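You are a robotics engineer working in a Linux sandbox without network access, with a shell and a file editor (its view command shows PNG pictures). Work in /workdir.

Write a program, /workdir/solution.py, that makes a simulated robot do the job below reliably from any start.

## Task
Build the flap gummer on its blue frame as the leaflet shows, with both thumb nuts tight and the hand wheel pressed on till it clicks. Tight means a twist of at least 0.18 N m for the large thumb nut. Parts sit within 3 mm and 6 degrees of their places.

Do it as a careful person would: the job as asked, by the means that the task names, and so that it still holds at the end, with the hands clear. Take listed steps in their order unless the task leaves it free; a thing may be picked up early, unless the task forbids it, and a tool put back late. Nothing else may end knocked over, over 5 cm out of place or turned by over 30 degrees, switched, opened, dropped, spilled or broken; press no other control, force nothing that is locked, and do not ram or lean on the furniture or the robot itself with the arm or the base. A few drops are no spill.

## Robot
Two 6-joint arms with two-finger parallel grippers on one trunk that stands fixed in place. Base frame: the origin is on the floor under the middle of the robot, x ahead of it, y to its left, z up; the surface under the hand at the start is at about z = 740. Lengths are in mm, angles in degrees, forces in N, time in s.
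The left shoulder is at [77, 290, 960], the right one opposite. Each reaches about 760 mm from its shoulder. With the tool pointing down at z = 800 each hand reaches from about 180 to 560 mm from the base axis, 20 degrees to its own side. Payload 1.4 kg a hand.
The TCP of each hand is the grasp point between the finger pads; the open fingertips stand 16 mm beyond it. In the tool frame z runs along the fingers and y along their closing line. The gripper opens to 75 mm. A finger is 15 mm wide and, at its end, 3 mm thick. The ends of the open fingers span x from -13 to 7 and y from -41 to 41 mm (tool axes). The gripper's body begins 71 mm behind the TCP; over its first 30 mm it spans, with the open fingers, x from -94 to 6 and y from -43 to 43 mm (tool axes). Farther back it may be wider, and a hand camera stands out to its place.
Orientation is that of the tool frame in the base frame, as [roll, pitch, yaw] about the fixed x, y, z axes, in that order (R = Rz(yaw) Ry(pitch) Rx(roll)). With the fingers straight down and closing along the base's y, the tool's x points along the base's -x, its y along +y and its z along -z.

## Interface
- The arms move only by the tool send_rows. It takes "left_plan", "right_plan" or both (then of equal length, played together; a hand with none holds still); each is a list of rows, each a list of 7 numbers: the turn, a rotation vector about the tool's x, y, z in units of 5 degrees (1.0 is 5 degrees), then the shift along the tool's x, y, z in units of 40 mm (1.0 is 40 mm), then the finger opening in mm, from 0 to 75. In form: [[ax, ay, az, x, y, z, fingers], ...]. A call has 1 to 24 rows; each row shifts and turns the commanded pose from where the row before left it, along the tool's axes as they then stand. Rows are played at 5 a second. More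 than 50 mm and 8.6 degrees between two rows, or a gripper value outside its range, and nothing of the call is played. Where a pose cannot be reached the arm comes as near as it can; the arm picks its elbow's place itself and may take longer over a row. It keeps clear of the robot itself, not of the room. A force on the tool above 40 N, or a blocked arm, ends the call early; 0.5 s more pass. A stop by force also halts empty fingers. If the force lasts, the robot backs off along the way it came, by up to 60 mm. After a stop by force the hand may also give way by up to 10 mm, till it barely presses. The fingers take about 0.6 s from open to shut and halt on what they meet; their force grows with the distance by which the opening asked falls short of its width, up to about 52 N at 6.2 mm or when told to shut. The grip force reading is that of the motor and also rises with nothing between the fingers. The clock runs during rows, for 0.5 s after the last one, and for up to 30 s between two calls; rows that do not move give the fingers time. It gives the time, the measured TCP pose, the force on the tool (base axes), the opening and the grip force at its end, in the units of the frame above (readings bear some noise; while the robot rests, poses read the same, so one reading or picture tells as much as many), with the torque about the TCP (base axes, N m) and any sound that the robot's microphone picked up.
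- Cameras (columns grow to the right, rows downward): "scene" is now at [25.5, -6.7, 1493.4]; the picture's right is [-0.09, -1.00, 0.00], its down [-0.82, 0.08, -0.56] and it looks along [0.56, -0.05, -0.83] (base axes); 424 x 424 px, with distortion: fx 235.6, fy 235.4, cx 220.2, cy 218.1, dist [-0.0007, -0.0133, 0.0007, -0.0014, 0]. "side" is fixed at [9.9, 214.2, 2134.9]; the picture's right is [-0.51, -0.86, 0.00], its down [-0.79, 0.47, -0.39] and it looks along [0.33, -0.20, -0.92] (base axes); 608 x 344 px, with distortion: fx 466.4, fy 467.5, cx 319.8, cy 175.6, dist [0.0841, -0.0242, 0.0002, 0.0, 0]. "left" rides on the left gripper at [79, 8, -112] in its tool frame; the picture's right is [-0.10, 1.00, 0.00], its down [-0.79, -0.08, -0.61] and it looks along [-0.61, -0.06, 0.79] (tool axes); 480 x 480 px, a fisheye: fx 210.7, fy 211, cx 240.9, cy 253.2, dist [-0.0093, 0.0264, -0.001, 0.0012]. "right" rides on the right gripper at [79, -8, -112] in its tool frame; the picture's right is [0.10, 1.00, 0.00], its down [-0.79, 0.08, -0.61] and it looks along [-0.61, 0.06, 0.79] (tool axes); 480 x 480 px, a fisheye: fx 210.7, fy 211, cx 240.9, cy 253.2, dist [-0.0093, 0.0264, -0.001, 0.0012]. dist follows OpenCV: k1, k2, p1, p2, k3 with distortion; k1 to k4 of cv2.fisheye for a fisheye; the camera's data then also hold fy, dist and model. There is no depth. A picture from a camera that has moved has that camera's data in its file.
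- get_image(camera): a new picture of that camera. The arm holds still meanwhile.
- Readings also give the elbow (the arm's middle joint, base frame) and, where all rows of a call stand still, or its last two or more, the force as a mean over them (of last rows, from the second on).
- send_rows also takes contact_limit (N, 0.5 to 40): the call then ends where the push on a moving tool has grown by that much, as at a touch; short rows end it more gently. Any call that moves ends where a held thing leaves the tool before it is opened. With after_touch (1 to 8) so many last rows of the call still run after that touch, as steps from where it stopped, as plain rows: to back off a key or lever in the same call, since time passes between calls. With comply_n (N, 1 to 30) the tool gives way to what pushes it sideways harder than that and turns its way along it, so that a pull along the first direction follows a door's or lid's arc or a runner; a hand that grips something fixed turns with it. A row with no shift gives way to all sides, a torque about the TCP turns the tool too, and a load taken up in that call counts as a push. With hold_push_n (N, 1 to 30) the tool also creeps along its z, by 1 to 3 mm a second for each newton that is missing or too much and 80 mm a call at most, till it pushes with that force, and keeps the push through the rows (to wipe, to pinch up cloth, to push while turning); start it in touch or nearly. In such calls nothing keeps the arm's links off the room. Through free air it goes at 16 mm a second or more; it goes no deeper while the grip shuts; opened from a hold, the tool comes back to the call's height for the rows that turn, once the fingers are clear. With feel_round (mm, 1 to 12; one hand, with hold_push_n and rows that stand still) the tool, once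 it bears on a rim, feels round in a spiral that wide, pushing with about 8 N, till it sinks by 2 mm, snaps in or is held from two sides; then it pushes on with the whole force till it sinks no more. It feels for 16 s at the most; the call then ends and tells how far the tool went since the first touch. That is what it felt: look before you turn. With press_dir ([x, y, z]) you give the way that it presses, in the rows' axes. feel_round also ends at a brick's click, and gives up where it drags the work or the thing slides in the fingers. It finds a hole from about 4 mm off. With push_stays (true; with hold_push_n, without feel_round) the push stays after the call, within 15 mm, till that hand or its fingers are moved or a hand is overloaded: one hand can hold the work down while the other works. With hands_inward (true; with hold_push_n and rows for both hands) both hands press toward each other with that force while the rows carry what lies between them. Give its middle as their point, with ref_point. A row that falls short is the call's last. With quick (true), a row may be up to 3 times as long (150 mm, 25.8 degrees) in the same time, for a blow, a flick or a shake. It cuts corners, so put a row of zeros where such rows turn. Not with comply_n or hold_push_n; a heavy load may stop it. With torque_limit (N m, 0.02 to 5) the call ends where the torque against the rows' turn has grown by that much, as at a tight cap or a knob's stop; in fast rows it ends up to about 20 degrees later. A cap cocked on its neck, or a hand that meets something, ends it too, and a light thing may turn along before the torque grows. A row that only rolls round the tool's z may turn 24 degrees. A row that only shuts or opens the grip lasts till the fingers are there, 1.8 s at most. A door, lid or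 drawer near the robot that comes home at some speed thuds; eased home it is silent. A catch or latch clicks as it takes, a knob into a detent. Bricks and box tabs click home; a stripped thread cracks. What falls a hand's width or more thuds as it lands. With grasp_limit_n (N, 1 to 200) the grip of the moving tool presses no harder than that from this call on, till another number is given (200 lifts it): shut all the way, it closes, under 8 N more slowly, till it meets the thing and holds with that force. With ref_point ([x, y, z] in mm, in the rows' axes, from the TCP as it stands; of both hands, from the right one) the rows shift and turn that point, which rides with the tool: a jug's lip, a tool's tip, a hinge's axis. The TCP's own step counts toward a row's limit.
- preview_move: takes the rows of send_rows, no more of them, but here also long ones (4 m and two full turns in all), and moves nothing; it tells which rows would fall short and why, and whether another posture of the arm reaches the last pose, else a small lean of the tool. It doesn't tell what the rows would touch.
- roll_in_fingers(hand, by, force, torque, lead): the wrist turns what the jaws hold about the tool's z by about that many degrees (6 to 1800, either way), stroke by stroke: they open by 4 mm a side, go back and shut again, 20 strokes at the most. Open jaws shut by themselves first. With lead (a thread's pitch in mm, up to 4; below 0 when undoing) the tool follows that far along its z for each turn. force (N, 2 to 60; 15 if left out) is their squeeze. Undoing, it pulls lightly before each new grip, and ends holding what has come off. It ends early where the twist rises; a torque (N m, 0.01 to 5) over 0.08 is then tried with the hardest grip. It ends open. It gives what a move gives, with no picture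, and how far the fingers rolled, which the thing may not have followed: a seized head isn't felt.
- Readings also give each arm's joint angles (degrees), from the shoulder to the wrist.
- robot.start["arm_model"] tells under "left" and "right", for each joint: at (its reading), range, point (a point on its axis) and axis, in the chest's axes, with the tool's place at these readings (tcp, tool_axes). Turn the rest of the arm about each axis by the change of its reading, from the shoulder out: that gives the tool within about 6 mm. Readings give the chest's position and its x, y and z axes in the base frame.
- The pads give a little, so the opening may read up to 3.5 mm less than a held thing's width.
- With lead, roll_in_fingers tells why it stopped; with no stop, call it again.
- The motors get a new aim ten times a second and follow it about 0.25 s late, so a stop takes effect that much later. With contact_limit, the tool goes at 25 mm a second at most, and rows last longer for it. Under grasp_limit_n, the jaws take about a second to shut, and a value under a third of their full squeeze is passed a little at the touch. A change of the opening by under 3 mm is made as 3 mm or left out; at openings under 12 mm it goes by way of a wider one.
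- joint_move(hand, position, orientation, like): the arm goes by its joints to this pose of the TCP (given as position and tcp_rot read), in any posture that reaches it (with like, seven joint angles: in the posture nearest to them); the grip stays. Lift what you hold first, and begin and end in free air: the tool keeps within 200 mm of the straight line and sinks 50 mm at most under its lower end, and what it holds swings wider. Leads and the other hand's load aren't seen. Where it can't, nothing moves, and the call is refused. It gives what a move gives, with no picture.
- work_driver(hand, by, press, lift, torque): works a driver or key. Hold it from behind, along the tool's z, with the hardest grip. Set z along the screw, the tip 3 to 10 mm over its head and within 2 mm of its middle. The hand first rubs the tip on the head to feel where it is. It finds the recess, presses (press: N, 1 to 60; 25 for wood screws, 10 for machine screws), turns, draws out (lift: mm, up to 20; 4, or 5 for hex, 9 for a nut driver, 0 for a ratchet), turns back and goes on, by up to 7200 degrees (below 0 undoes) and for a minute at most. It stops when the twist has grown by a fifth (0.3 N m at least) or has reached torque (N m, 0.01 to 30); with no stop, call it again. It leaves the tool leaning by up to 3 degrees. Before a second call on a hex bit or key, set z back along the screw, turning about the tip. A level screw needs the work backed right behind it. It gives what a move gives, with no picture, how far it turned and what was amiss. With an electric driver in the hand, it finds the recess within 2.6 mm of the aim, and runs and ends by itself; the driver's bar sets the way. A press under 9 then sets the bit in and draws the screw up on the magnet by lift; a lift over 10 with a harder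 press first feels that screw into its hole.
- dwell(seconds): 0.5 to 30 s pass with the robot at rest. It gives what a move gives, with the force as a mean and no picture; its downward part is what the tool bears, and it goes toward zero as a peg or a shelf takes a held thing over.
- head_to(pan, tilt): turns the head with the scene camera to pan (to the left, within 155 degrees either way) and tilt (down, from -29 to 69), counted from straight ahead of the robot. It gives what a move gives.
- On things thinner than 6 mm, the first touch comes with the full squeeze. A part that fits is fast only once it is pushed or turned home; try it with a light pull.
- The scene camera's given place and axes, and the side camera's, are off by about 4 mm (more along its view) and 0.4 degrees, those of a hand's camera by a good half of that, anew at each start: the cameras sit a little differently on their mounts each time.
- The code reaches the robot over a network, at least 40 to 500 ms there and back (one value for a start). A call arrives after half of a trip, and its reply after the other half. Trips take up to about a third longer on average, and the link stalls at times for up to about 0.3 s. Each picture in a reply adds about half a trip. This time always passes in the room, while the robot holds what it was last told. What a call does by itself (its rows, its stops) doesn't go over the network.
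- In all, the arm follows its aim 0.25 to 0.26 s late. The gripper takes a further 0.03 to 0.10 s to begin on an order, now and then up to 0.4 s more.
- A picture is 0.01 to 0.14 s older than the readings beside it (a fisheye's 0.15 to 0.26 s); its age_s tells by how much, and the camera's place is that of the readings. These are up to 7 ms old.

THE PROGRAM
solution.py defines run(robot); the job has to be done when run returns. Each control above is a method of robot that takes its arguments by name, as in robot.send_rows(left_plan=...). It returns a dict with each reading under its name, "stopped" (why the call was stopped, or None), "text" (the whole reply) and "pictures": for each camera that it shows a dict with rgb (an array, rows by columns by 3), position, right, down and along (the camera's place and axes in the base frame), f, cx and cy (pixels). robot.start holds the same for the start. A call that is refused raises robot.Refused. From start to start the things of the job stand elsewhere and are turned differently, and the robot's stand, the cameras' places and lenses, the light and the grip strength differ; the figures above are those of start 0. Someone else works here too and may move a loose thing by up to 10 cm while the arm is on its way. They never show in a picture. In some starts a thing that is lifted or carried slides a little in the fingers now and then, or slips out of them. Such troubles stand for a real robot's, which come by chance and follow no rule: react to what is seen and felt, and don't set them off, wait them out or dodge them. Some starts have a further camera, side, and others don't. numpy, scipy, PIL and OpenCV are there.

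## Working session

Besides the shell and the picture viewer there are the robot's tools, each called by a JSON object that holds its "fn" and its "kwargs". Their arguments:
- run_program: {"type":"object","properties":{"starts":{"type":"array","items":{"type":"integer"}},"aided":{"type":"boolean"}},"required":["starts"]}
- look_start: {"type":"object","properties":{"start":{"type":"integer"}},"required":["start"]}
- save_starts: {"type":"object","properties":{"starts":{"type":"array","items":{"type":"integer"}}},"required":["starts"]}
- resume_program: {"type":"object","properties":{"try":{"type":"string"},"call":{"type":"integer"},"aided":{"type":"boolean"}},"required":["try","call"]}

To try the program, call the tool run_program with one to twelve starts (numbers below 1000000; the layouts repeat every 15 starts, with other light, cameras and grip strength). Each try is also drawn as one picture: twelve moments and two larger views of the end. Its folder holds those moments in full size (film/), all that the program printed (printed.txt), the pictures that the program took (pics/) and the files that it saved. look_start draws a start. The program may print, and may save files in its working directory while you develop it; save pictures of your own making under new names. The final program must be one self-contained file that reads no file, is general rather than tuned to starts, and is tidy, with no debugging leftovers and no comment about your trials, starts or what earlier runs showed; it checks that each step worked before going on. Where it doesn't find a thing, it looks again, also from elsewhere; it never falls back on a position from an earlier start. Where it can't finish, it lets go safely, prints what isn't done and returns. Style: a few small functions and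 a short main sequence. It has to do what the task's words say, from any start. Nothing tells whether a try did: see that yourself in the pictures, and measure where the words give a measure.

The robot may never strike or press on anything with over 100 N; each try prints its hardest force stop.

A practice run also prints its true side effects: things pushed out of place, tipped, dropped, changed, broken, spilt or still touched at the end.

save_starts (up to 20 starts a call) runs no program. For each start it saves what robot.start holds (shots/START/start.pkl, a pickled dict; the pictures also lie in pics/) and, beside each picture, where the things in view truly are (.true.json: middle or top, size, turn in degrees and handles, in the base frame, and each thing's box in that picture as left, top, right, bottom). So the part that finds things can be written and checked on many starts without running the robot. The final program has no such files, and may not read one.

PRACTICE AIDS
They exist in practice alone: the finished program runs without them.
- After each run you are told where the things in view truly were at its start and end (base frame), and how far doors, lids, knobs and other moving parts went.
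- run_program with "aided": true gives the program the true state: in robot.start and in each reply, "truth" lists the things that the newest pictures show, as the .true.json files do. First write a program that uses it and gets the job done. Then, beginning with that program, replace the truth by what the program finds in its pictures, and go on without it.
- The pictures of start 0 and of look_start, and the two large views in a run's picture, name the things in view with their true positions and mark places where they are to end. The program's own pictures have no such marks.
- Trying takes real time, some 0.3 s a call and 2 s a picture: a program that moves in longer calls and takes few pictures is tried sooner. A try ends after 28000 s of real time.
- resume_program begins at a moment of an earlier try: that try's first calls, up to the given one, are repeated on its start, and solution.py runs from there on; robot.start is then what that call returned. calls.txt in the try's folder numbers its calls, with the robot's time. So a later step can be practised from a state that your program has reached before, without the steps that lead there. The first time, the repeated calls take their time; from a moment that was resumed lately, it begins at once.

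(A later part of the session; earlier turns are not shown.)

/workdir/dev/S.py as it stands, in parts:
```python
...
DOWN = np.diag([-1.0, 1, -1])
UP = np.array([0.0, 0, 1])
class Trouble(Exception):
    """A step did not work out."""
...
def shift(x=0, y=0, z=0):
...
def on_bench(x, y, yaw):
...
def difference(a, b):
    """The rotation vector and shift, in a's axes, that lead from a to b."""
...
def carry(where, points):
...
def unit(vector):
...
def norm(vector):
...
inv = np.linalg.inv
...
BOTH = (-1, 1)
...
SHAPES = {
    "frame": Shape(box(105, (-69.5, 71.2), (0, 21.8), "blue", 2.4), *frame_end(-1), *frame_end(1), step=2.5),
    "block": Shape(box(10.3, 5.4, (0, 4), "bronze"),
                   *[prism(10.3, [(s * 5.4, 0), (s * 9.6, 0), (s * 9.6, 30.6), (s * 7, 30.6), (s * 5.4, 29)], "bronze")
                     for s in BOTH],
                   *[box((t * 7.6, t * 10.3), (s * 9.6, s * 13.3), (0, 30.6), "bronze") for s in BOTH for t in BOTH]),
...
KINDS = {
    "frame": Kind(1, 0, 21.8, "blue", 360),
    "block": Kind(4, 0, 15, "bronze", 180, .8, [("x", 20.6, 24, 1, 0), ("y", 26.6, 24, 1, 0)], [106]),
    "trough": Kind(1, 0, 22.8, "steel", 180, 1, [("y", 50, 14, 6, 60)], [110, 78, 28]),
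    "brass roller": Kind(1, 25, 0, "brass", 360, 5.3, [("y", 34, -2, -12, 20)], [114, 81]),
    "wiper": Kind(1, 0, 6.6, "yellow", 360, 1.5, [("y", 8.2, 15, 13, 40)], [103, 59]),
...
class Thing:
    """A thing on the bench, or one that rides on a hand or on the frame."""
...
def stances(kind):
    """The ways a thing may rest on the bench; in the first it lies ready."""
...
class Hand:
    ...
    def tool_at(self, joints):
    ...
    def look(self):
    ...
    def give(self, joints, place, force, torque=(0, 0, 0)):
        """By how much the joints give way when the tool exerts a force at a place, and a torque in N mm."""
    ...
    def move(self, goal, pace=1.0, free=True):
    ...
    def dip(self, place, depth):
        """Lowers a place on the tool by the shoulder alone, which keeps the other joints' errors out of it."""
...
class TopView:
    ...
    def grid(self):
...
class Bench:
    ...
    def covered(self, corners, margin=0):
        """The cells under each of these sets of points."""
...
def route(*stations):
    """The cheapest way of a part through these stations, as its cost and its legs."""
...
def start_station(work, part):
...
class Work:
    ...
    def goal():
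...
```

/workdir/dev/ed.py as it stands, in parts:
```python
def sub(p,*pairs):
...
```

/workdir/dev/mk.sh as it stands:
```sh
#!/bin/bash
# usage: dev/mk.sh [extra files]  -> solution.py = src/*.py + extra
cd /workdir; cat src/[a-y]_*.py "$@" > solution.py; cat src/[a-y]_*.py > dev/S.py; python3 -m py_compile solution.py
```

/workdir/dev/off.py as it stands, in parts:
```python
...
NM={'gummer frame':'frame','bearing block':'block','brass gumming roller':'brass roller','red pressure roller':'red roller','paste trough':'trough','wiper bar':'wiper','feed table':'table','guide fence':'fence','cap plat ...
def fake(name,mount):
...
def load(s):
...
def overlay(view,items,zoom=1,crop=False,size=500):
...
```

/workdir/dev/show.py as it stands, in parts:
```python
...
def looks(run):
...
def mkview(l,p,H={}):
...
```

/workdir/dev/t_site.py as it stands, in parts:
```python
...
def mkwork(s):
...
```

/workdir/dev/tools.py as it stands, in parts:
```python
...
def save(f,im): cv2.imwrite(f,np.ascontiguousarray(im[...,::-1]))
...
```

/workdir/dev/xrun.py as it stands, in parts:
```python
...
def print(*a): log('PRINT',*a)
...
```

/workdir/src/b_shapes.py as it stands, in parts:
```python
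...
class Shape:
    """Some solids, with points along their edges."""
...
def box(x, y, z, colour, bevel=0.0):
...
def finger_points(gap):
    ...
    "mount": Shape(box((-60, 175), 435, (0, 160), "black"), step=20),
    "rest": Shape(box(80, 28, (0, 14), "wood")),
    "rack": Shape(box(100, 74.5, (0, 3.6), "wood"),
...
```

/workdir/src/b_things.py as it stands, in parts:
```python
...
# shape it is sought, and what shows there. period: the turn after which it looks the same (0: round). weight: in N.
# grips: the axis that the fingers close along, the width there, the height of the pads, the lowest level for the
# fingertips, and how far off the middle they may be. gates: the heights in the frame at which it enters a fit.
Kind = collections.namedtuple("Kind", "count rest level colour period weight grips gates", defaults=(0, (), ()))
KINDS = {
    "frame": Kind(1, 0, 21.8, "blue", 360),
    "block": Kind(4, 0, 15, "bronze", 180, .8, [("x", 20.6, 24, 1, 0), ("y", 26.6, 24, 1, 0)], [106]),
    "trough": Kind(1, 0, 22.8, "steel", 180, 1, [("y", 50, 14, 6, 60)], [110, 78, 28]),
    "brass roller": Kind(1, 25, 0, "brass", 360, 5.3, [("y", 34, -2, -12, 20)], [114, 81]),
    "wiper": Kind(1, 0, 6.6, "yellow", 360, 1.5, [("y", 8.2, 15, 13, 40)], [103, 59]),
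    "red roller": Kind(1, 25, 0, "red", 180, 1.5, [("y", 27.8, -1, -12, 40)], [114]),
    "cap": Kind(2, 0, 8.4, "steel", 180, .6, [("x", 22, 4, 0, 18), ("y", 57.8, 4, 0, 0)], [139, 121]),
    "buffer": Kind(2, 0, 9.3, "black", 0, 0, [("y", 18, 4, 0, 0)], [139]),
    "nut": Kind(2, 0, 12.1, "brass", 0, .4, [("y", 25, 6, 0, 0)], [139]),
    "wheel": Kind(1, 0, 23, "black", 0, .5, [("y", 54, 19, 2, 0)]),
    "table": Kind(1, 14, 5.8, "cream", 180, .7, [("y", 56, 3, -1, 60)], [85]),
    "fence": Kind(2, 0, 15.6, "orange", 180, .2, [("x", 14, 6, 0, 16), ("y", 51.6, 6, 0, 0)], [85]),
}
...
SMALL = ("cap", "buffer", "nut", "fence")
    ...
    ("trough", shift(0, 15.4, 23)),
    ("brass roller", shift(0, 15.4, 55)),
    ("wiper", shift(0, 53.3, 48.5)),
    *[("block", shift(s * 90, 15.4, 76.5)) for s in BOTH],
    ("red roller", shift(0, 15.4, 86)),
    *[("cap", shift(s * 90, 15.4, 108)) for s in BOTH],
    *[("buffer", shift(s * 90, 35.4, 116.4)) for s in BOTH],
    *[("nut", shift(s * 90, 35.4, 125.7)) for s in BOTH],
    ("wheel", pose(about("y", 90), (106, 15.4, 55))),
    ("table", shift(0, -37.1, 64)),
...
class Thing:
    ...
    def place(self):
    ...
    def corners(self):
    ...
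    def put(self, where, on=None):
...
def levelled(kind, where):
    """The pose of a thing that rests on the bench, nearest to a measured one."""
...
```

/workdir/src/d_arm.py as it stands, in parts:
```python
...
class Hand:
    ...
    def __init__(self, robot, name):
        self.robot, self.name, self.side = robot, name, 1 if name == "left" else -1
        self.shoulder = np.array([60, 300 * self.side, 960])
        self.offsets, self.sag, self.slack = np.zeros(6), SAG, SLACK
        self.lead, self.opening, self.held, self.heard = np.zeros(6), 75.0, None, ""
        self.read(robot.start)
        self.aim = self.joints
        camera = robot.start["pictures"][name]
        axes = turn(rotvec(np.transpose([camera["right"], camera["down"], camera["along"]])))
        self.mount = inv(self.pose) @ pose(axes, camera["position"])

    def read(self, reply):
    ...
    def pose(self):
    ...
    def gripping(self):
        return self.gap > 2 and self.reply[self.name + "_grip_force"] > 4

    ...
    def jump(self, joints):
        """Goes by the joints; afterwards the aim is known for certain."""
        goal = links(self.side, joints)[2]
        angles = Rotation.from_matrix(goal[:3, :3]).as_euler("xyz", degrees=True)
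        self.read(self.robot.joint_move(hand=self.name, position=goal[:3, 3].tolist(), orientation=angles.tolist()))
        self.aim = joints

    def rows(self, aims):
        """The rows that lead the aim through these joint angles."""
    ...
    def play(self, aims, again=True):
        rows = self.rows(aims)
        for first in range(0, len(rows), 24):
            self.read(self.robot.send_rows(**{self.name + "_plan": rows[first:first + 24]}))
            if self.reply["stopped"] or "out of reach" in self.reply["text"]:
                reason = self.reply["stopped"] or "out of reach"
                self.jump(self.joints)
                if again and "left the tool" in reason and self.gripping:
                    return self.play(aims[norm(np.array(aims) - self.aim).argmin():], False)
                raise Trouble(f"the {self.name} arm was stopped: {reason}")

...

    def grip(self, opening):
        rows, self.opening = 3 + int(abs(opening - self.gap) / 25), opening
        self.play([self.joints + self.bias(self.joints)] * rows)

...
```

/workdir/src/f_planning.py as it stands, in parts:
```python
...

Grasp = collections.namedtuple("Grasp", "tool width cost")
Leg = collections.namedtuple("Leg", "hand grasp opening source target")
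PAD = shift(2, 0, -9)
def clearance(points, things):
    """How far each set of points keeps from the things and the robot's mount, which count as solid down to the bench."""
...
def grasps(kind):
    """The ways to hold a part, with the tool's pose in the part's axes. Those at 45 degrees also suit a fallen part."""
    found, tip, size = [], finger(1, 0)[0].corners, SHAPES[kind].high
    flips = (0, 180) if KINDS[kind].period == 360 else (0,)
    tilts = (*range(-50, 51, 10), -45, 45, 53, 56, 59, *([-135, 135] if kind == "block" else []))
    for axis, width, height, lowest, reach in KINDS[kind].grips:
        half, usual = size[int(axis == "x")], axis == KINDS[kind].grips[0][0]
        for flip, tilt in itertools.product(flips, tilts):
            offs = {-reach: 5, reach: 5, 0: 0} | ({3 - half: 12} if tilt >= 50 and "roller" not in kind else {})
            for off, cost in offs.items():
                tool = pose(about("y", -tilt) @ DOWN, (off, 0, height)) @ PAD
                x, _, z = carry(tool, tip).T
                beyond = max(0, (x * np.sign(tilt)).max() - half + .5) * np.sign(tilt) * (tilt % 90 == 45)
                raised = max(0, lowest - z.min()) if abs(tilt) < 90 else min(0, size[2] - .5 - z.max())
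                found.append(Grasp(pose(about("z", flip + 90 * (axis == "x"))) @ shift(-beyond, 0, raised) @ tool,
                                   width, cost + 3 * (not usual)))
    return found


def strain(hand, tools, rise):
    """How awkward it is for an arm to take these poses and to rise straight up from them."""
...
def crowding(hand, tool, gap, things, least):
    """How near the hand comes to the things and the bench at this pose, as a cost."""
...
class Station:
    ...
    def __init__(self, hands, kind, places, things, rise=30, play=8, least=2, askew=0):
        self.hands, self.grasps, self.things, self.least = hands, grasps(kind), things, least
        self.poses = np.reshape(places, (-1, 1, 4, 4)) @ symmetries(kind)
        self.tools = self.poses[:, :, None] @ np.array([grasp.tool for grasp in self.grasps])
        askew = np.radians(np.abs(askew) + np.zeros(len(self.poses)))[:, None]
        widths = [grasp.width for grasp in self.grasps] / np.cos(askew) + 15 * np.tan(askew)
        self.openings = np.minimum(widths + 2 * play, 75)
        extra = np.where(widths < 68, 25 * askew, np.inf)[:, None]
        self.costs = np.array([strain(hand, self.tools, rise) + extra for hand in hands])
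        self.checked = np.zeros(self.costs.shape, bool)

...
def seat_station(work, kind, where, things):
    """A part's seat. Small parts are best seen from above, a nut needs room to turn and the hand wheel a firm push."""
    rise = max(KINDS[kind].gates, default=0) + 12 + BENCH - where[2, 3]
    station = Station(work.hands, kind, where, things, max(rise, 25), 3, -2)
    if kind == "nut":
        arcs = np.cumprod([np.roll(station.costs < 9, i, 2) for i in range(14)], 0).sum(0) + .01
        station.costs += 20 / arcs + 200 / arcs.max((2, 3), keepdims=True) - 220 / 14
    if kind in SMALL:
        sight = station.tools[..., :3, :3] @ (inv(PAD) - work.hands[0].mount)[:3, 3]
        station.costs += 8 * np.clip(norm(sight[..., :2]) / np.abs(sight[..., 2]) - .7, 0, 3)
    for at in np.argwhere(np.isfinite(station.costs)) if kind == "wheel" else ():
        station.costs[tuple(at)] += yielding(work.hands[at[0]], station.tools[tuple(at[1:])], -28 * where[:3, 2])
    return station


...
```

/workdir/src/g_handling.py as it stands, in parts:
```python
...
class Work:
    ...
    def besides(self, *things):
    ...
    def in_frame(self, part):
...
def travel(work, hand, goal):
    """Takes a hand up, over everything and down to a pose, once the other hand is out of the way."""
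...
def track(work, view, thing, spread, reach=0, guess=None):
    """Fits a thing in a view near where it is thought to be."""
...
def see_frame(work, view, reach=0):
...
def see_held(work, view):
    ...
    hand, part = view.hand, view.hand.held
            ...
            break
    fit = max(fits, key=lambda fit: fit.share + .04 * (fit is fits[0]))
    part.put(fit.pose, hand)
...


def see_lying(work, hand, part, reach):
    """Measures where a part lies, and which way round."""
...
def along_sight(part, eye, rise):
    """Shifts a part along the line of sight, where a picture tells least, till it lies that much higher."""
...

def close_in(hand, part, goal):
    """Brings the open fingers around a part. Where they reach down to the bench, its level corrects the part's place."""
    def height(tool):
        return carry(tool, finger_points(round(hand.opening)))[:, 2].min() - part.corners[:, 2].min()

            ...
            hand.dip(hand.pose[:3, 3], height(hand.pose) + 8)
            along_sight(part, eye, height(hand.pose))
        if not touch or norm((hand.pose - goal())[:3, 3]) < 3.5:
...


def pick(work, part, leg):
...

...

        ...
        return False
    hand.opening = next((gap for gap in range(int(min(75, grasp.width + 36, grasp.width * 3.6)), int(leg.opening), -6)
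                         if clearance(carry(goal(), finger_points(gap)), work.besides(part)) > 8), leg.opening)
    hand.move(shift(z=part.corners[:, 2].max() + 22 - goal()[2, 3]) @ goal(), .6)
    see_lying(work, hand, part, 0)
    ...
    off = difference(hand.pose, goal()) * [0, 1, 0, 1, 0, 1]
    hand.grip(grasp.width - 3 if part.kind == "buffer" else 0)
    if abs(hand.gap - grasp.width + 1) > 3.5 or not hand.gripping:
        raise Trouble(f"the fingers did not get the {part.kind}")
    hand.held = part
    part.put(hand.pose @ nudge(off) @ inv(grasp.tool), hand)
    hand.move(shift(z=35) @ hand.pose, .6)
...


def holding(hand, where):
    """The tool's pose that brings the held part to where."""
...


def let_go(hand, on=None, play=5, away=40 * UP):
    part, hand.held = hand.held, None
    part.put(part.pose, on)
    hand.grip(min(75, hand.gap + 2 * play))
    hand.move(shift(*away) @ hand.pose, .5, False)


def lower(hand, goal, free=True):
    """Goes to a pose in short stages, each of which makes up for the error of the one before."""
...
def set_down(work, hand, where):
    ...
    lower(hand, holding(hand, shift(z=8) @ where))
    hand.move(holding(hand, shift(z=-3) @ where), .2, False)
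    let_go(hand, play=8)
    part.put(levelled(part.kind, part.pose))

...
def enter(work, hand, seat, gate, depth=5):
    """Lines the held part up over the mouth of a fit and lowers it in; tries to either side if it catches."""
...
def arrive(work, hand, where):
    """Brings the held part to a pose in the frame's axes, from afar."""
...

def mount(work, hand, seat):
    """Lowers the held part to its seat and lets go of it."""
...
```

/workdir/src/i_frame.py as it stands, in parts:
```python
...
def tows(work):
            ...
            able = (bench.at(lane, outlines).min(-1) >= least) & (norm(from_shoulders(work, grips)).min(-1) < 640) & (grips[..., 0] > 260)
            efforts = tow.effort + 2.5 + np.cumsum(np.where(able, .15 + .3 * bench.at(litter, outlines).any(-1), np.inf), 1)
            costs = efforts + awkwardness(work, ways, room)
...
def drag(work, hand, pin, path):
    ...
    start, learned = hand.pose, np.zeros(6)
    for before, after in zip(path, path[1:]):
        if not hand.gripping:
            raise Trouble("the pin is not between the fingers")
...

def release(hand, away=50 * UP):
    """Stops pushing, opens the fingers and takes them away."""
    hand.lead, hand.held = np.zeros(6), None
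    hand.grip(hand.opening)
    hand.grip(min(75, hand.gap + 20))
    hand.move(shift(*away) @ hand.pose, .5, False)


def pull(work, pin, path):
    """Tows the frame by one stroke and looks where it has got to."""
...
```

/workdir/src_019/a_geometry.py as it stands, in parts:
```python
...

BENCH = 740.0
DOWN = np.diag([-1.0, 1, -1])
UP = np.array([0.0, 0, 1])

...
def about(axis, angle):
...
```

```bash
cd /workdir
cat dev/t_tow.py | head -40; ls shots | tr '\n' ' '; ls data/ck | sed 's/_.*//' | sort -n | uniq -c | tr '\n' ' '
```

```text
from ck import *
import sys,S
from t_site import mkwork,draw
np.set_printoptions(precision=0)
def get(s): return mkwork(int(s)) if '_' not in s else load_ck(s)
rng=np.random.default_rng(1)
for s in sys.argv[1:]:
    w=get(s);w.reserved=[];start=w.frame.pose;full=[start];n=0
    for it in range(12):
        t0=time.process_time();tow=choose_tow(w);dt=time.process_time()-t0
        way=in_the_way(w,tow.path)
        if it==0 or not tow.strokes or os.environ.get('V'): print(s,'%.0fs'%dt,yawof(tow.path[0]),'>',yawof(tow.path[-1]),'n',len(tow.strokes),'cost %.0f eff %.0f hind %.0f'%(tow.cost,tow.effort,hindrance(w,tow.path[-1])),[p.kind[:3] for p in way],'it',it,'aside',n,flush=True)
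        w.reserved=swept(tow.path,25)
        if not tow.strokes: break
        for p in way:
            cost,legs=plan(w,p,seat_station(w,p.kind,tow.path[-1]@dict(STEPS)[p.kind],[]),False);n+=1
            if not legs or cost>45: print('   aside',p.kind,'%.0f'%cost,*map(showleg,legs))
            if legs: p.put(legs[0].target)
        pin,path=tow.strokes[0];at=(path[-1]@pin)[:3,3];yaw=difference(path[0],path[-1])[2]
        w.frame.put(shift(*at[:2]+rng.normal(0,4,2))@pose(about('z',yaw*rng.normal(0,.2)+rng.normal(0,2)))@shift(*-at[:2])@path[-1]);full+=list(path)
    cv2.imwrite(f'/tmp/site{s}.png',draw(w,[start])[...,::-1])
    o=[]
    for kind,seat in STEPS:
        part,(cost,legs)=min(((t,plan(w,t,seat_station(w,kind,w.frame.pose@seat,w.besides(t)))) for t in w.loose if t.kind==kind),key=lambda x:x[1][0])
        o.append(f'{kind[:3]}{cost:.0f}'+'*'*(len(legs)-1))
        part.put(w.frame.pose@seat,w.frame)
    print('  ',*o,flush=True)
0 1 10 11 12 13 14 17 19 2 29 3 4 5 6 7 8 9       3 16       6 17       7 20       6 21       4 22       5 23       4 25       1 26       4 27       1 29       3 30       5 32       7 33       6 35       2 37       6 38       3 39       5 43       1 44       6 54       1 69 
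```

```bash
cd /workdir; cat dev/t_site.py | head -40; cat dev/ck.py; ./py - <<'E'
from off import *
import json
for s in range(15):
    T={}
    for f in glob.glob(f'/workdir/shots/{s}/pics/*.true.json'):
        d=json.load(open(f));d=d if isinstance(d,list) else d.get('things',d)
        for t in d: T[(t['name'],round(t['centre'][0]/9),round(t['centre'][1]/9))]=t
    o=[]
    for t in T.values():
        if t['name'] not in NM: continue
        c=np.array(t['centre'][:2]);v=min((c-[60,300*k] for k in BOTH),key=norm)
        if norm(v)>640: o.append(f"{NM[t['name']]} r{norm(v):.0f} a{(t['yaw']-np.degrees(np.arctan2(v[1],v[0]))+90)%180-90:.0f}")
    print(s,len([t for t in T.values() if t['name'] in NM]),*o,sep=' | ')
E
```

```text
from off import *
import sys
np.set_printoptions(precision=0)
def yawof(p): return np.r_[p[:2,3],np.degrees(np.arctan2(p[1,0],p[0,0]))].round()
def showleg(l): return f"{l.hand.name[0]} w{l.grasp.width} t{np.degrees(np.arccos(-l.grasp.tool[2,2])):.0f} c{l.grasp.cost:.0f} {l.source[:2,3]}>{l.target[:2,3]}"
def mkwork(s):
    things,cal=pickle.load(open(f'/workdir/data/world{s}.pkl','rb'))
    w=Work.__new__(Work);w.things=[Thing(k,p) for k,p in things];w.hands=[];w.frame=w.things[0];w.reserved=[];w.bench=B=Bench.__new__(Bench);B.__dict__=pickle.load(open(f'/workdir/data/bench{s}.pkl','rb'))
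    for n,(o,m) in zip(('left','right'),cal):
        h=fake(n,m);h.offsets=o;h.shoulder=np.array([60,300*h.side,960]);h.held=None;w.hands.append(h)
    return w
def draw(w,path):
    im=np.dstack([np.uint8(w.bench.bare)*150+np.uint8(w.bench.top)*60]*3).copy()
    def poly(c,col): cv2.polylines(im,[cv2.convexHull(w.bench.cells(c))],True,col,1)
    for t in w.things: poly(t.corners,(0,0,255))
    poly(carry(path[-1],OUTLINE),(255,0,0));poly(carry(path[-1],APRON),(255,0,0))
    return im.transpose(1,0,2)[::-1,::-1][40:215,70:430]
if __name__=='__main__':
  for s in map(int,sys.argv[1:]):
    w=mkwork(s);t0=time.time();path=choose_site(w);way=in_the_way(w,path)
    print(s,'%.0fs'%(time.time()-t0),yawof(path[0]),yawof(path[-1]),[p.kind for p in way],'studs',np.min([norm((carry(path[-1],[[90,35,0],[-90,35,0]])-h.shoulder)[:,:2]) for h in w.hands],0),end=' ')
    cv2.imwrite(f'/tmp/site{s}.png',draw(w,path)[...,::-1])
    if norm(difference(path[0],path[-1]))>1:
        h,hd,c=best_handle(w,path);print(h.name,hd[:3,3],(hd[:3,2]*57).round(),c,len(path),end='')
    print();w.reserved=swept(path,25)
    for p in way:
        t0=time.time();cost,legs=plan(w,p,seat_station(w,p.kind,path[-1]@dict(STEPS)[p.kind],[]),False)
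        if not legs or cost>30: print('   aside',p.kind,'%.0f'%cost,*map(showleg,legs))
        if legs: p.put(legs[0].target)
    w.frame.put(path[-1]);w.reserved=swept(path[-1:],25);o=[];t0=time.time()
    for kind,seat in STEPS:
        part,(cost,legs)=min(((t,plan(w,t,seat_station(w,kind,w.frame.pose@seat,w.besides(t)))) for t in w.loose if t.kind==kind),key=lambda x:x[1][0])
        o.append(f'{kind[:3]}{cost:.0f}'+'*'*(len(legs)-1))
        if not legs: print('   NO',kind,yawof(part.pose))
        part.put(w.frame.pose@seat,w.frame)
    print('  ',*o,'%.0fs'%(time.time()-t0),flush=True)
from off import *
import os
import gzip
def load_ck(name):
    st=pickle.load(gzip.open(f'/workdir/data/ck/{name}.pkl','rb'))
    w=Work.__new__(Work);w.hands=[];w.things=[];w.__dict__.update(st['more']);w.bench=Bench.__new__(Bench);w.bench.__dict__=st['bench']
    for d in st['hands']:
        h=Hand.__new__(Hand);h.__dict__.update(d);h.held=None;w.hands.append(h)
    for k,local,on in st['things']:
        t=Thing(k,local);w.things.append(t);w.frame=w.things[0]
        if on: t.on=w.frame
    return w
def yawof(p): return np.r_[p[:2,3],np.degrees(np.arctan2(p[1,0],p[0,0]))].round()
def showleg(l): return f"{l.hand.name[0]} w{l.grasp.width} t{np.degrees(np.arccos(-l.grasp.tool[2,2])):.0f} c{l.grasp.cost:.0f} {l.source[:2,3].round()}>{l.target[:2,3].round()}"
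0 | 16 | block r711 a67 | red roller r643 a-30 | buffer r649 a30
1 | 16
2 | 16 | cap r711 a-76
3 | 16
4 | 16 | trough r716 a69
5 | 16 | block r706 a56 | table r646 a-55
6 | 16 | block r678 a-36
7 | 16 | block r662 a-3 | fence r646 a-84
8 | 16
9 | 16 | table r732 a-48 | fence r666 a-70
10 | 16
11 | 16 | block r649 a7 | cap r677 a-15
12 | 16 | fence r738 a62
13 | 16
14 | 16
```

```bash
cd /workdir; dev/mk.sh >/dev/null; cat > dev/t_reach.py <<'E'
from ck import *
from t_site import mkwork
w=mkwork(15);w.things=[]
for kind in ('block','cap','fence','trough','table','buffer','nut','wheel','wiper'):
    o=[]
    for a in range(0,91,15):
        best=0
        for r in range(600,780,6):
            p=Thing(kind,on_bench(60+r,300,a)@stances(kind)[0]);w.things=[p];st=start_station(w,p)
            c,legs=route(st,st)
            if not legs: break
            best=r
        o.append(best)
        if not KINDS[kind].period: break
    print(kind,o,flush=True)
E
./py dev/t_reach.py; ./py - <<'E'
from off import *
import json
for s,n in((4,'trough'),(9,'table'),(12,'fence'),(2,'cap'),(0,'block')):
  T={}
  for f in glob.glob(f'/workdir/shots/{s}/pics/*.true.json'):
        d=json.load(open(f));d=d if isinstance(d,list) else d.get('things',d)
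        for t in d:
            if NM.get(t['name'])==n: T[round(t['centre'][0]/9)]=t
  print(s,[(t['centre'],t['size'],t['yaw']) for t in T.values() if t['centre'][0]>640])
E
```

```text
block [720, 720, 720, 726, 726, 726, 726]
cap [714, 714, 720, 732, 732, 732, 732]
fence [708, 708, 720, 726, 726, 726, 726]
trough [774, 774, 774, 768, 738, 690, 624]
table [774, 774, 774, 750, 702, 624, 0]
buffer [714]
nut [714]
wheel [738]
wiper [774, 774, 774, 774, 774, 756, 696]
4 [([758.0, 140.0, 751.0], [152.0, 50.0, 23.0], 56.0)]
9 [([792.0, 302.0, 757.0], [160.0, 56.0, 6.0], -48.0)]
12 [([791.0, -199.0, 748.0], [14.0, 52.0, 16.0], -110.0)]
2 [([732.0, -533.0, 744.0], [22.0, 58.0, 9.0], 85.0)]
0 [([706.0, -4.0, 756.0], [21.0, 27.0, 32.0], -88.0)]
```

```bash
cd /workdir; ./py - <<'E'
from show import *
D,L=looks('020_start30');W=[d for d in D if d[0]=='world'][0];tb=[p for k,p,on in W[2] if k=='table'][0]
c=[]
for n,(l,p) in L.items():
    h=fake(l[2],l[6]);h.offsets=l[5];cam=h.tool_at(l[3])@l[6];v=carry(inv(cam),[tb[:3,3]])[0]
    if v[2]/norm(v)>.55: c.append((norm(v)+3*(cam[2,3]-740),n))
ims=[];last=-99
for _,n in sorted(c)[:14:3][:3]+sorted(c)[20:22:2]:
    v=mkview(*L[n]);ims.append(overlay(v,[(SHAPES['table'],tb,[]),(SHAPES['rest'],tb@shift(z=-14),[])],1,True,600))
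save('/tmp/o.png',grid(ims,2))
E
```

```text
(no output)
```

View /tmp/o.png

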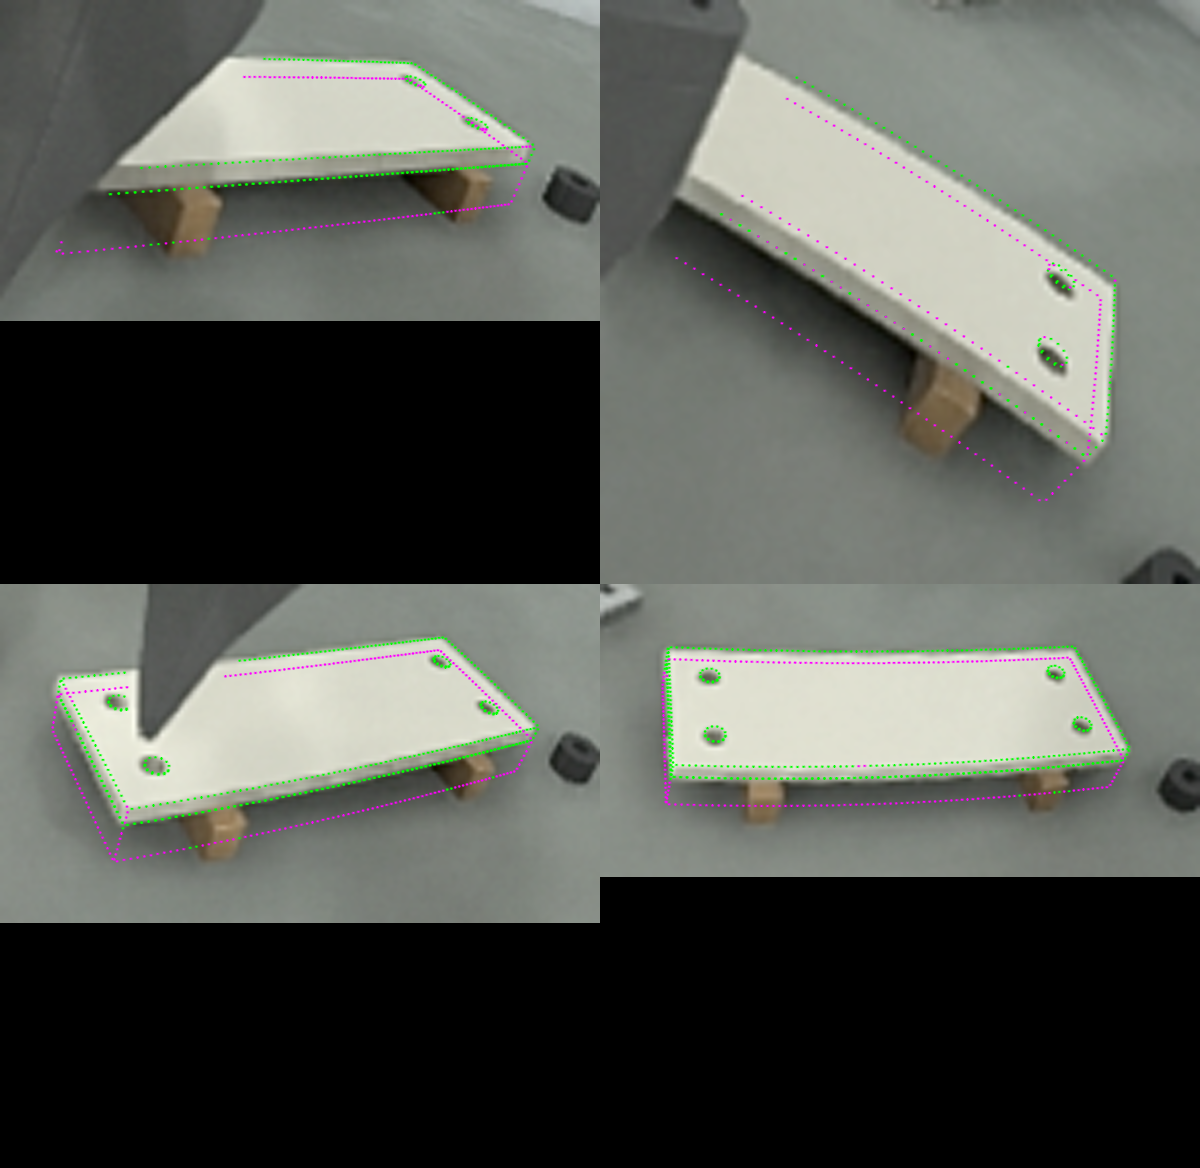

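```bash
cd /workdir; for f in runs/020_*/log.txt; do grep -B1 "\] seated" $f | grep -v "^--" | paste - - | sed -E "s/\('in frame', array\(/@/; s/\)\)//; s/, +/ /g; s/ +/ /g; s/\[ /[/g; s/^\[([0-9]+) [0-9.]+\]/\1/; s/\[[0-9]+ [0-9.]+\] seated//" | sed "s/^/${f:14:2} /" | cut -c1-150; done
```

```text
32 255 fit cap 0.66 moved [0.1 0.4 -0.3 -0. -0.2 1.5] @[-0.1 -0.4 -0.3 -90. 15.6 109.5] TRUE [-90.2 15.7] foot 110 tilt 0	 True 
32 281 fit buffer 0.58 moved [0.3 -0.7 0. 0.2 0.7 0.7] @[-0.7 -0.3 0. -89.3 35.2 117.1] TRUE [-88.9 36.1] foot 119 tilt 0	 True 
32 502 fit nut 0.75 moved [2.1 -1. -0. -1.2 -0.4 2.5] @[1.8 -1.5 -0. -91.2 35.3 128.2] 	 True 
33 208 fit block 0.65 moved [0.5 -0.3 -0.4 0.8 3.3 -2.9] @[-0.5 0.3 -0.4 -90.8 12.1 42.6] TRUE [-90.9 15.3] foot 46 tilt 0	 True 
33 240 fit block 0.59 moved [-0. -0.2 -0.1 0.4 0.1 -0. ] @[0. 0.2 -0.1 89.6 15.3 45.5] TRUE [90. 14.7] foot 46 tilt 0	 True 
33 279 fit trough 0.57 moved [-0.3 0.4 0. 0.5 -0.9 0.5] @[0.3 -0.4 0. -0.5 16.3 23.5] TRUE [0.3 16.1] foot 24 tilt 0	 True 
33 311 fit brass roller 0.53 moved [-0. -0.2 -0. -0.4 0.3 -1.9] @[-0. -0.2 0. -0.4 15.2 53. ] TRUE [7.6 15.4] foot 32 tilt 90	 True 
33 354 fit wiper 0.70 moved [-0.4 -0.1 -0.1 -0.7 -0.2 0.2] @[-0.4 -0.1 -0.1 -0.7 53.1 48.7] TRUE [-0.7 45.4] foot 50 tilt 0	 True 
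33 380 fit block 0.63 moved [-0.2 -0.2 -1.3 0.3 -0.7 1.7] @[0.2 0.2 -1.3 -90.3 16.1 78.2] TRUE [-90.9 15.3] foot 78 tilt 0	 True 
35 248 fit block 0.60 moved [0.2 0. 0. 0.2 -0.1 -0.3] @[-0.2 -0. 0. -90.2 15.5 45.2] TRUE [-90. 16.1] foot 46 tilt 0	 True 
35 282 fit block 0.40 moved [-0.2 0.4 -0.2 0.4 -1.4 0.6] @[0.2 -0.4 -0.2 89.6 16.8 46.1] TRUE [90. 14.5] foot 46 tilt 0	 True 
35 319 fit brass roller 0.55 moved [0. -0.3 0. -2.2 -0. -2.1] @[0. -0.2 0.2 -2.2 14.3 53.2] TRUE [6.5 14.7] foot 36 tilt 90	 True 
35 345 fit block 0.67 moved [0.3 -0.1 0.3 0.1 -0.6 0.7] @[-0.3 0.1 0.3 -90.1 16. 77.2] TRUE [-90. 16.1] foot 78 tilt 0	 True 
35 421 fit block 0.65 moved [-1.6 0.2 -0.8 -0.6 0.9 0.2] @[1.6 -0.2 -0.8 90.6 14.5 76.7] TRUE [90. 14.5] foot 78 tilt 0	 True 
37 475 fit block 0.53 moved [0.1 -0.1 -0.4 0. -1.1 0.3] @[0.1 -0.1 -0.4 -90. 14.3 45.8] TRUE [-90.2 16.2] foot 46 tilt 0	 True 
38 180 fit block 0.44 moved [0.4 0.4 0.7 -0. -0.2 -0.1] @[0.4 0.4 0.7 -90. 15.2 45.4] TRUE [-90. 14.9] foot 46 tilt 0	 True 
38 220 fit block 0.40 moved [0.4 -0. -0.6 -0.4 -0.1 -0.6] @[0.4 -0. -0.6 89.6 15.3 44.9] TRUE [89.4 15.1] foot 46 tilt 0	 True 
38 252 fit brass roller 0.48 moved [0. -1.6 -0.3 1.5 -0.5 -4.7] @[0. -1.4 -0.7 1.5 16.1 50.3] TRUE [7.8 15. ] foot 36 tilt 90	 True 
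38 319 fit wiper 0.68 moved [0. 0.6 0. -0.7 0.4 0.2] @[0. 0.6 0. -0.7 53.7 48.7] TRUE [-1.6 45.4] foot 50 tilt 0	 True 
38 396 fit cap 0.57 moved [0.4 0.2 0.6 0.4 -0.6 2.1] @[0.4 0.2 0.6 -89.6 14.8 110.1] TRUE [-90. 14.9] foot 110 tilt 0	 True 
43 218 fit block 0.70 moved [0.3 0.4 -0.6 0.4 -0.1 -0. ] @[-0.3 -0.4 -0.6 -90.4 15.5 45.5] TRUE [-90.5 15.9] foot 46 tilt 0	 True 
43 245 fit block 0.56 moved [0. 0.2 0.6 0.1 -0.2 0.2] @[-0. -0.2 0.6 89.9 15.6 45.7] TRUE [90.9 15.2] foot 46 tilt 0	 True 
43 283 fit trough 0.54 moved [1.7 0.9 0. 0.9 0.2 1.4] @[-1.7 -0.9 0. -0.9 15.2 24.4] TRUE [-0.5 17. ] foot 24 tilt 0	 True 
43 312 fit brass roller 0.52 moved [0. 0. 0. -0.9 0.4 -1.6] @[0. 0. 0. -0.9 15.4 53.3] TRUE [8.8 15.4] foot 32 tilt 90	 True 
44 149 fit wiper 0.74 moved [6.2 0.1 -0. -1.1 0.5 -0.5] @[6.2 0.1 -0. -1.1 53.8 48. ] TRUE [0.2 45.3] foot 48 tilt 7	 False 
69 543 fit cap 0.09 moved [-0.4 -0.1 0.9 2.8 -0.8 -1. ] @[-0.4 -0.1 0.9 -87.2 14.6 107. ] 	 False 
```

```bash
cd /workdir; rm -rf src_020; cp -r src src_020; cat > /tmp/e.py <<'E'
from ed import sub
sub('b_shapes.py','''    "rest": Shape(box(80, 28, (0, 14), "wood")),''','''    "rest": Shape(*[box((s * 42, s * 54), 37, (0, 14), "wood") for s in BOTH]),''')
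sub('b_things.py','''# grips: the axis that the fingers close along, the width there, the height of the pads, the lowest level for the
# fingertips, and how far off the middle they may be. gates: the heights in the frame at which it enters a fit.
Kind = collections.namedtuple("Kind", "count rest level colour period weight grips gates", defaults=(0, (), ()))
''','''# grips: the usual one first. gates: the heights in the frame at which it enters a fit. squeeze: the grip's force.
Kind = collections.namedtuple("Kind", "count rest level colour period weight grips gates squeeze", defaults=(0, (), (), FIRM))
# The axis that the fingers close along, the width there, the height of the pads, the lowest level for the fingertips,
# how far along the part they may be from its middle, and where across it they close.
Grip = collections.namedtuple("Grip", "axis width height lowest reach across", defaults=(0, 0))
''',
'''[("x", 20.6, 24, 1, 0), ("y", 26.6, 24, 1, 0)], [106]),''','''[Grip("x", 20.6, 24, 1), Grip("y", 26.6, 24, 1)], [106]),''',
'''[("y", 50, 14, 6, 60)], [110, 78, 28]),''','''[Grip("y", 50, 14, 6, 60), Grip("x", 2.5, 16, 9, 0, 75)], [110, 78, 28]),''',
'''[("y", 34, -2, -12, 20)]''','''[Grip("y", 34, -2, -12, 20)]''',
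'''[("y", 8.2, 15, 13, 40)]''','''[Grip("y", 8.2, 15, 13, 40)]''',
'''[("y", 27.8, -1, -12, 40)]''','''[Grip("y", 27.8, -1, -12, 40)]''',
'''[("x", 22, 4, 0, 18), ("y", 57.8, 4, 0, 0)], [139, 121]''','''[Grip("y", 57.8, 4, 0), Grip("x", 22, 4, 0, 18)], [137, 120]''',
'''[("y", 18, 4, 0, 0)], [139])''','''[Grip("y", 18, 4, 0)], [137], 9)''',
'''[("y", 25, 6, 0, 0)], [139]''','''[Grip("y", 25, 6, 0)], [137]''',
'''[("y", 54, 19, 2, 0)]''','''[Grip("y", 54, 19, 2)]''',
'''[("y", 56, 3, -1, 60)], [85]''','''[Grip("y", 56, 3, -1, 66)], [83.6]''',
'''[("x", 14, 6, 0, 16), ("y", 51.6, 6, 0, 0)], [85]''','''[Grip("y", 51.6, 6, 0), Grip("x", 14, 6, 0, 16)], [83.6]''',
'shift(0, 15.4, 55))','shift(0, 15.4, 54.5))','shift(0, 15.4, 86)','shift(0, 15.4, 85.5)','(106, 15.4, 55)','(106, 15.4, 54.5)',
'15.4, 108))','15.4, 108.5))','35.4, 116.4)','35.4, 117.2)','35.4, 125.7)','35.4, 127)')
sub('a_geometry.py','BENCH = 740.0\n','BENCH = 740.0\nFIRM = 200\n')
sub('d_arm.py','''        self.lead, self.opening, self.held, self.heard = np.zeros(6), 75.0, None, ""''','''        self.lead, self.opening, self.squeeze, self.held, self.heard = np.zeros(6), 75.0, FIRM, None, ""''',
'self.gap > 2 and','self.gap > 1.2 and',
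'''        self.read(self.robot.joint_move(hand=self.name, position=goal[:3, 3].tolist(), orientation=angles.tolist()))
''','''        with contextlib.suppress(self.robot.Refused):
            self.read(self.robot.joint_move(hand=self.name, position=goal[:3, 3].tolist(), orientation=angles.tolist()))
''',
'''self.robot.send_rows(**{self.name + "_plan": rows[first:first + 24]}))''','''self.robot.send_rows(grasp_limit_n=self.squeeze, **{self.name + "_plan": rows[first:first + 24]}))''',
'''in reason and self.gripping:''','''in reason and (self.gripping or not self.held):''',
'''    def grip(self, opening):
        rows, self.opening = 3 + int(abs(opening - self.gap) / 25), opening
''','''    def grip(self, opening, squeeze=FIRM):
        rows, self.opening, self.squeeze = 3 + int(abs(opening - self.gap) / 25), opening, squeeze
''')
sub('f_planning.py','"Grasp", "tool width cost")','"Grasp", "tool width length cost")',
'''    """The ways to hold a part, with the tool's pose in the part's axes. Those at 45 degrees also suit a fallen part."""''',
'''    """The ways to hold a part: the tool's pose in the part's axes, and how far from its middle the fingers pass it.
    Those at 45 degrees also suit a fallen part."""''',
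'''    for axis, width, height, lowest, reach in KINDS[kind].grips:
        half, usual = size[int(axis == "x")], axis == KINDS[kind].grips[0][0]
''','''    for axis, width, height, lowest, reach, across in KINDS[kind].grips:
        half = size[int(axis == "x")]
''',
'''(off, 0, height)) @ PAD''','''(off, across, height)) @ PAD''',
'''                found.append(Grasp(pose(about("z", flip + 90 * (axis == "x"))) @ shift(-beyond, 0, raised) @ tool,
                                   width, cost + 3 * (not usual)))
''','''                tool = shift(-beyond, 0, raised) @ tool
                x, _, z = carry(tool, finger_points(0)).T
                length = min(half, np.abs(x[z < size[2] + 3]).max()) + across
                found.append(Grasp(pose(about("z", flip + 90 * (axis == "x"))) @ tool, width, length, cost + across / 10))
''',
'''        widths = [grasp.width for grasp in self.grasps] / np.cos(askew) + 15 * np.tan(askew)
''','''        widths, lengths = np.transpose([(grasp.width, grasp.length) for grasp in self.grasps])
        widths = widths / np.cos(askew) + 2 * lengths * np.tan(askew)
''',
'''    """A part's seat. Small parts are best seen from above, a nut needs room to turn and the hand wheel a firm push."""''',
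'''    """A part's seat. It is best seen from above and in the usual grip; a nut needs room to turn, the wheel a firm push."""''',
'''    if kind in SMALL:
        sight = station.tools[..., :3, :3] @ (inv(PAD) - work.hands[0].mount)[:3, 3]
        station.costs += 8 * np.clip(norm(sight[..., :2]) / np.abs(sight[..., 2]) - .7, 0, 3)
''','''    sight = station.tools[..., :3, :3] @ (inv(PAD) - work.hands[0].mount)[:3, 3]
    slant = norm(sight[..., :2]) / np.maximum(-sight[..., 2], 1)
    station.costs += 8 * np.clip(slant - .7, 0, 3) if kind in SMALL else 3 * np.clip(slant - 1.5, 0, 3) * (kind != "wheel")
    station.costs += [0 if grasp.width == KINDS[kind].grips[0].width else 10 if kind in SMALL else np.inf for grasp in station.grasps]
''')
E
./py /tmp/e.py; dev/mk.sh; ./py dev/t_reach.py
```

```text
block [720, 720, 720, 726, 726, 726, 726]
cap [714, 714, 708, 726, 732, 732, 732]
fence [708, 708, 720, 726, 726, 726, 726]
trough [774, 768, 738, 690, 702, 732, 750]
table [774, 774, 750, 702, 660, 612, 0]
buffer [714]
nut [714]
wheel [738]
wiper [774, 774, 774, 768, 708, 684, 654]
```

```bash
cd /workdir; cat > /tmp/e.py <<'E'
from ed import sub
import re
sub('b_things.py','Grip("x", 2.5, 16, 9, 0, 75)','Grip("x", 2.5, 18, 13, 0, 75)')
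sub('f_planning.py','''                length = min(half, np.abs(x[z < size[2] + 3]).max()) + across
                found.append(Grasp(pose(about("z", flip + 90 * (axis == "x"))) @ tool, width, length, cost + across / 10))
''','''                length = min(half, np.abs(x[z < size[2] + 2]).max())
                if length < half or not across:
                    tool = pose(about("z", flip + 90 * (axis == "x"))) @ tool
                    found.append(Grasp(tool, width, length + 2 * across, cost + across / 10))
''')
sub('g_handling.py',
'''    fit = max(fits, key=lambda fit: fit.share + .04 * (fit is fits[0]))''','''    fit = max(fits, key=lambda fit: fit.share + .1 * (fit is fits[0]))''',
'''            along_sight(part, eye, height(hand.pose))''','''            along_sight(part, eye, height(hand.pose) - 1.7)''',
'''def close_in(hand, part, goal):
    """Brings the open fingers around a part. Where they reach down to the bench, its level corrects the part's place."""
''','''def widest(work, part, tool, least, most):
    """The widest opening between these two that keeps the fingers well off all but the part."""
    gaps, others = range(int(min(most, 75)), int(least), -4), work.besides(part)
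    return next((gap for gap in gaps if clearance(carry(tool, finger_points(gap)), others) > 6), min(least, 75))


def shut_on(hand, part, width):
    hand.grip(0, KINDS[part.kind].squeeze)
    if abs(hand.gap - width + 1.5) > 4 or not hand.gripping:
        raise Trouble(f"the fingers did not get the {part.kind}")
    hand.held = part


def close_in(hand, part, goal):
    """Brings the open fingers around a part. Where they reach down to the bench, its level corrects the part's place."""
''',
'''    hand.opening = next((gap for gap in range(int(min(75, grasp.width + 36, grasp.width * 3.6)), int(leg.opening), -6)
                         if clearance(carry(goal(), finger_points(gap)), work.besides(part)) > 8), leg.opening)
''','''    hand.opening = widest(work, part, goal(), leg.opening, min(grasp.width + 36, grasp.width * 3.6))
''',
'''    hand.grip(grasp.width - 3 if part.kind == "buffer" else 0)
    if abs(hand.gap - grasp.width + 1) > 3.5 or not hand.gripping:
        raise Trouble(f"the fingers did not get the {part.kind}")
    hand.held = part
''','''    shut_on(hand, part, grasp.width)
''',
'''def holding(hand, where):''','''def draw_nearer(work, part):
    """Presses the shut fingertips on a part that lies beyond grasping, and slides it inward, partly along its length."""
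    hand = min(work.hands, key=lambda hand: norm(hand.shoulder - part.place))
    inward, sizes = unit((hand.shoulder - part.place) * [1, 1, 0]), np.ptp(part.shape.corners, axis=0)
    axis = part.pose[:3, sizes.argmax()] * [1, 1, 0]
    axis *= np.sign(axis @ inward) * (sizes.max() > 50 and KINDS[part.kind].period > 0)
    way, swing = unit(inward + axis), np.degrees(np.arctan2(-inward[1], -inward[0]))

    def tools(turns):
        spot = np.r_[(part.corners.mean(0) + axis * sizes.max() / 4)[:2], part.corners[:, 2].max() + 2]
        return pose(turns, spot) @ shift(z=-16)

    turns = np.array([about("z", swing) @ about("y", -tilt) @ about("z", spin) @ DOWN
                      for tilt in range(0, 62, 3) for spin in range(-110, 111, 10)])
    costs = [strain(hand, tool[None], 30)[0] + crowding(hand, tool, 0, work.besides(part), 2) for tool in tools(turns)]
    if not np.isfinite(min(costs)):
        raise Trouble(f"the {part.kind} is out of reach")
    hand.opening, turned = 75, turns[np.argmin(costs)]
    travel(work, hand, shift(z=60) @ tools(turned))
    see_lying(work, hand, part, 20)
    hand.grip(0)
    lower(hand, shift(z=6) @ tools(turned))
    tip = (hand.pose @ shift(z=16))[:3, 3]
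    hand.dip(tip, 14)
    part.put(part.pose, hand)
    hand.lead = hand.give(hand.joints, tip, 2 * way - 4 * UP)
    hand.move(shift(*55 * way) @ hand.pose, .15, False)
    part.put(levelled(part.kind, part.pose))
    release(hand)
    hand.grip(75)
    see_lying(work, hand, part, 30)


def holding(hand, where):''',
'''def let_go(hand, on=None, play=5, away=40 * UP):
    part, hand.held = hand.held, None
    part.put(part.pose, on)
    hand.grip(min(75, hand.gap + 2 * play))
    hand.move(shift(*away) @ hand.pose, .5, False)
''','''def release(hand, away=50 * UP, opening=None):
    """Stops pushing, opens the fingers and takes them away."""
    hand.lead, hand.held = np.zeros(6), None
    hand.grip(hand.opening, hand.squeeze)
    hand.grip(opening or min(75, hand.gap + 20))
    hand.move(shift(*away) @ hand.pose, .5, False)


def let_go(work, hand, on=None, away=40 * UP):
    part = hand.held
    part.put(part.pose, on)
    release(hand, away, widest(work, part, hand.pose, hand.gap + 8, hand.gap + 22))
''',
'''    hand.move(holding(hand, shift(z=-3) @ where), .2, False)
    let_go(hand, play=8)
''','''    hand.move(holding(hand, shift(z=-4) @ where), .2, False)
    if part.place[2] > where[2, 3] + 9:
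        work.bench.bare = work.bench.bare > work.bench.covered([part.corners], 30)
        raise Trouble(f"something is in the way of the {part.kind}")
    let_go(work, hand)
''')
s=open('/workdir/src/g_handling.py').read()
s=s[:s.index('def mount(')]+'''def sink(work, hand, seat):
    """Lowers the held part along its guides. One that jams is held loosely, so that it can right itself."""
    part, level, kind = hand.held, seat[2, 3], KINDS[hand.held.kind]
    for hand.squeeze in (kind.squeeze, 6 + 3 * kind.weight):
        lower(hand, holding(hand, work.frame.pose @ shift(z=-5) @ seat), False)
        if work.in_frame(part)[2] < level + 2.5:
            return
    hand.squeeze = kind.squeeze
    if work.in_frame(part)[2] > level + max(5, .6 * (kind.gates[-1] - level)):
        raise Trouble(f"the {part.kind} sticks on its way down")


def misfit(work, hand, part, seat):
    """Looks at a part that was let go over its seat. Gives None if it sits well, else how high it stands."""
    view, fits = hand.look(), []
    see_frame(work, view)
    for height in (0, 6, 12, 20, 30):
        part.put(work.frame.pose @ shift(z=height) @ seat, work.frame)
        fits.append(track(work, view, part, [2, 2, 2, 1.5, 1.5, 2]))
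    fit = max(fits, key=lambda fit: fit.share + .1 * (fit is fits[0]))
    part.put(work.frame.pose @ seat, work.frame)
    off = difference(part.pose, fit.pose)
    if fit.share < .22 or norm(off[:3]) > 4 or norm(off[3:]) > 5.5:
        return max(0, (fit.pose - part.pose)[2, 3]) * (fit.share > .22)


def mount(work, hand, seat):
    """Lowers the held part to its seat and lets go of it; if it does not sit well, takes it again and starts over."""
    part, frame, width = hand.held, work.frame, hand.gap + 1
    gates, level = KINDS[part.kind].gates, seat[2, 3]
    arrive(work, hand, shift(z=gates[0] + 30 - level) @ seat)
    for again in (True, True, True, False):
        try:
            for gate in gates:
                enter(work, hand, seat, gate)
            sink(work, hand, seat)
        except Trouble:
            if hand.gripping:
                raise
        local, sunk = part.local, hand.gripping and work.in_frame(part)[2] < level + 3.5
        let_go(work, hand, frame, (gates[0] + 15 - level) * UP)
        height = misfit(work, hand, part, seat)
        if height is None or sunk and not again:
            return
        lower(hand, frame.pose @ shift(z=height) @ seat @ inv(local))
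        shut_on(hand, part, width)
        part.on, part.local = hand, local
    raise Trouble(f"the {part.kind} does not sit at its place")
'''
open('/workdir/src/g_handling.py','w').write(s)
sub('i_frame.py','''def release(hand, away=50 * UP):
    """Stops pushing, opens the fingers and takes them away."""
    hand.lead, hand.held = np.zeros(6), None
    hand.grip(hand.opening)
    hand.grip(min(75, hand.gap + 20))
    hand.move(shift(*away) @ hand.pose, .5, False)


''','','tow.effort + 2.5 +','tow.effort + 4 +',
'''    for before, after in zip(path, path[1:]):
''','''    for before, after in [*zip(path, path[1:]), path[-2:], path[-2:]]:
''')
E
./py /tmp/e.py; cat dev/ed.py
```

```text
def sub(p,*pairs):
    p=p if '/' in p else 'src/'+p
    s=open('/workdir/'+p).read()
    for a,b in zip(pairs[::2],pairs[1::2]):
        assert s.count(a)==1,(p,a,s.count(a))
        s=s.replace(a,b)
    open('/workdir/'+p,'w').write(s)
```

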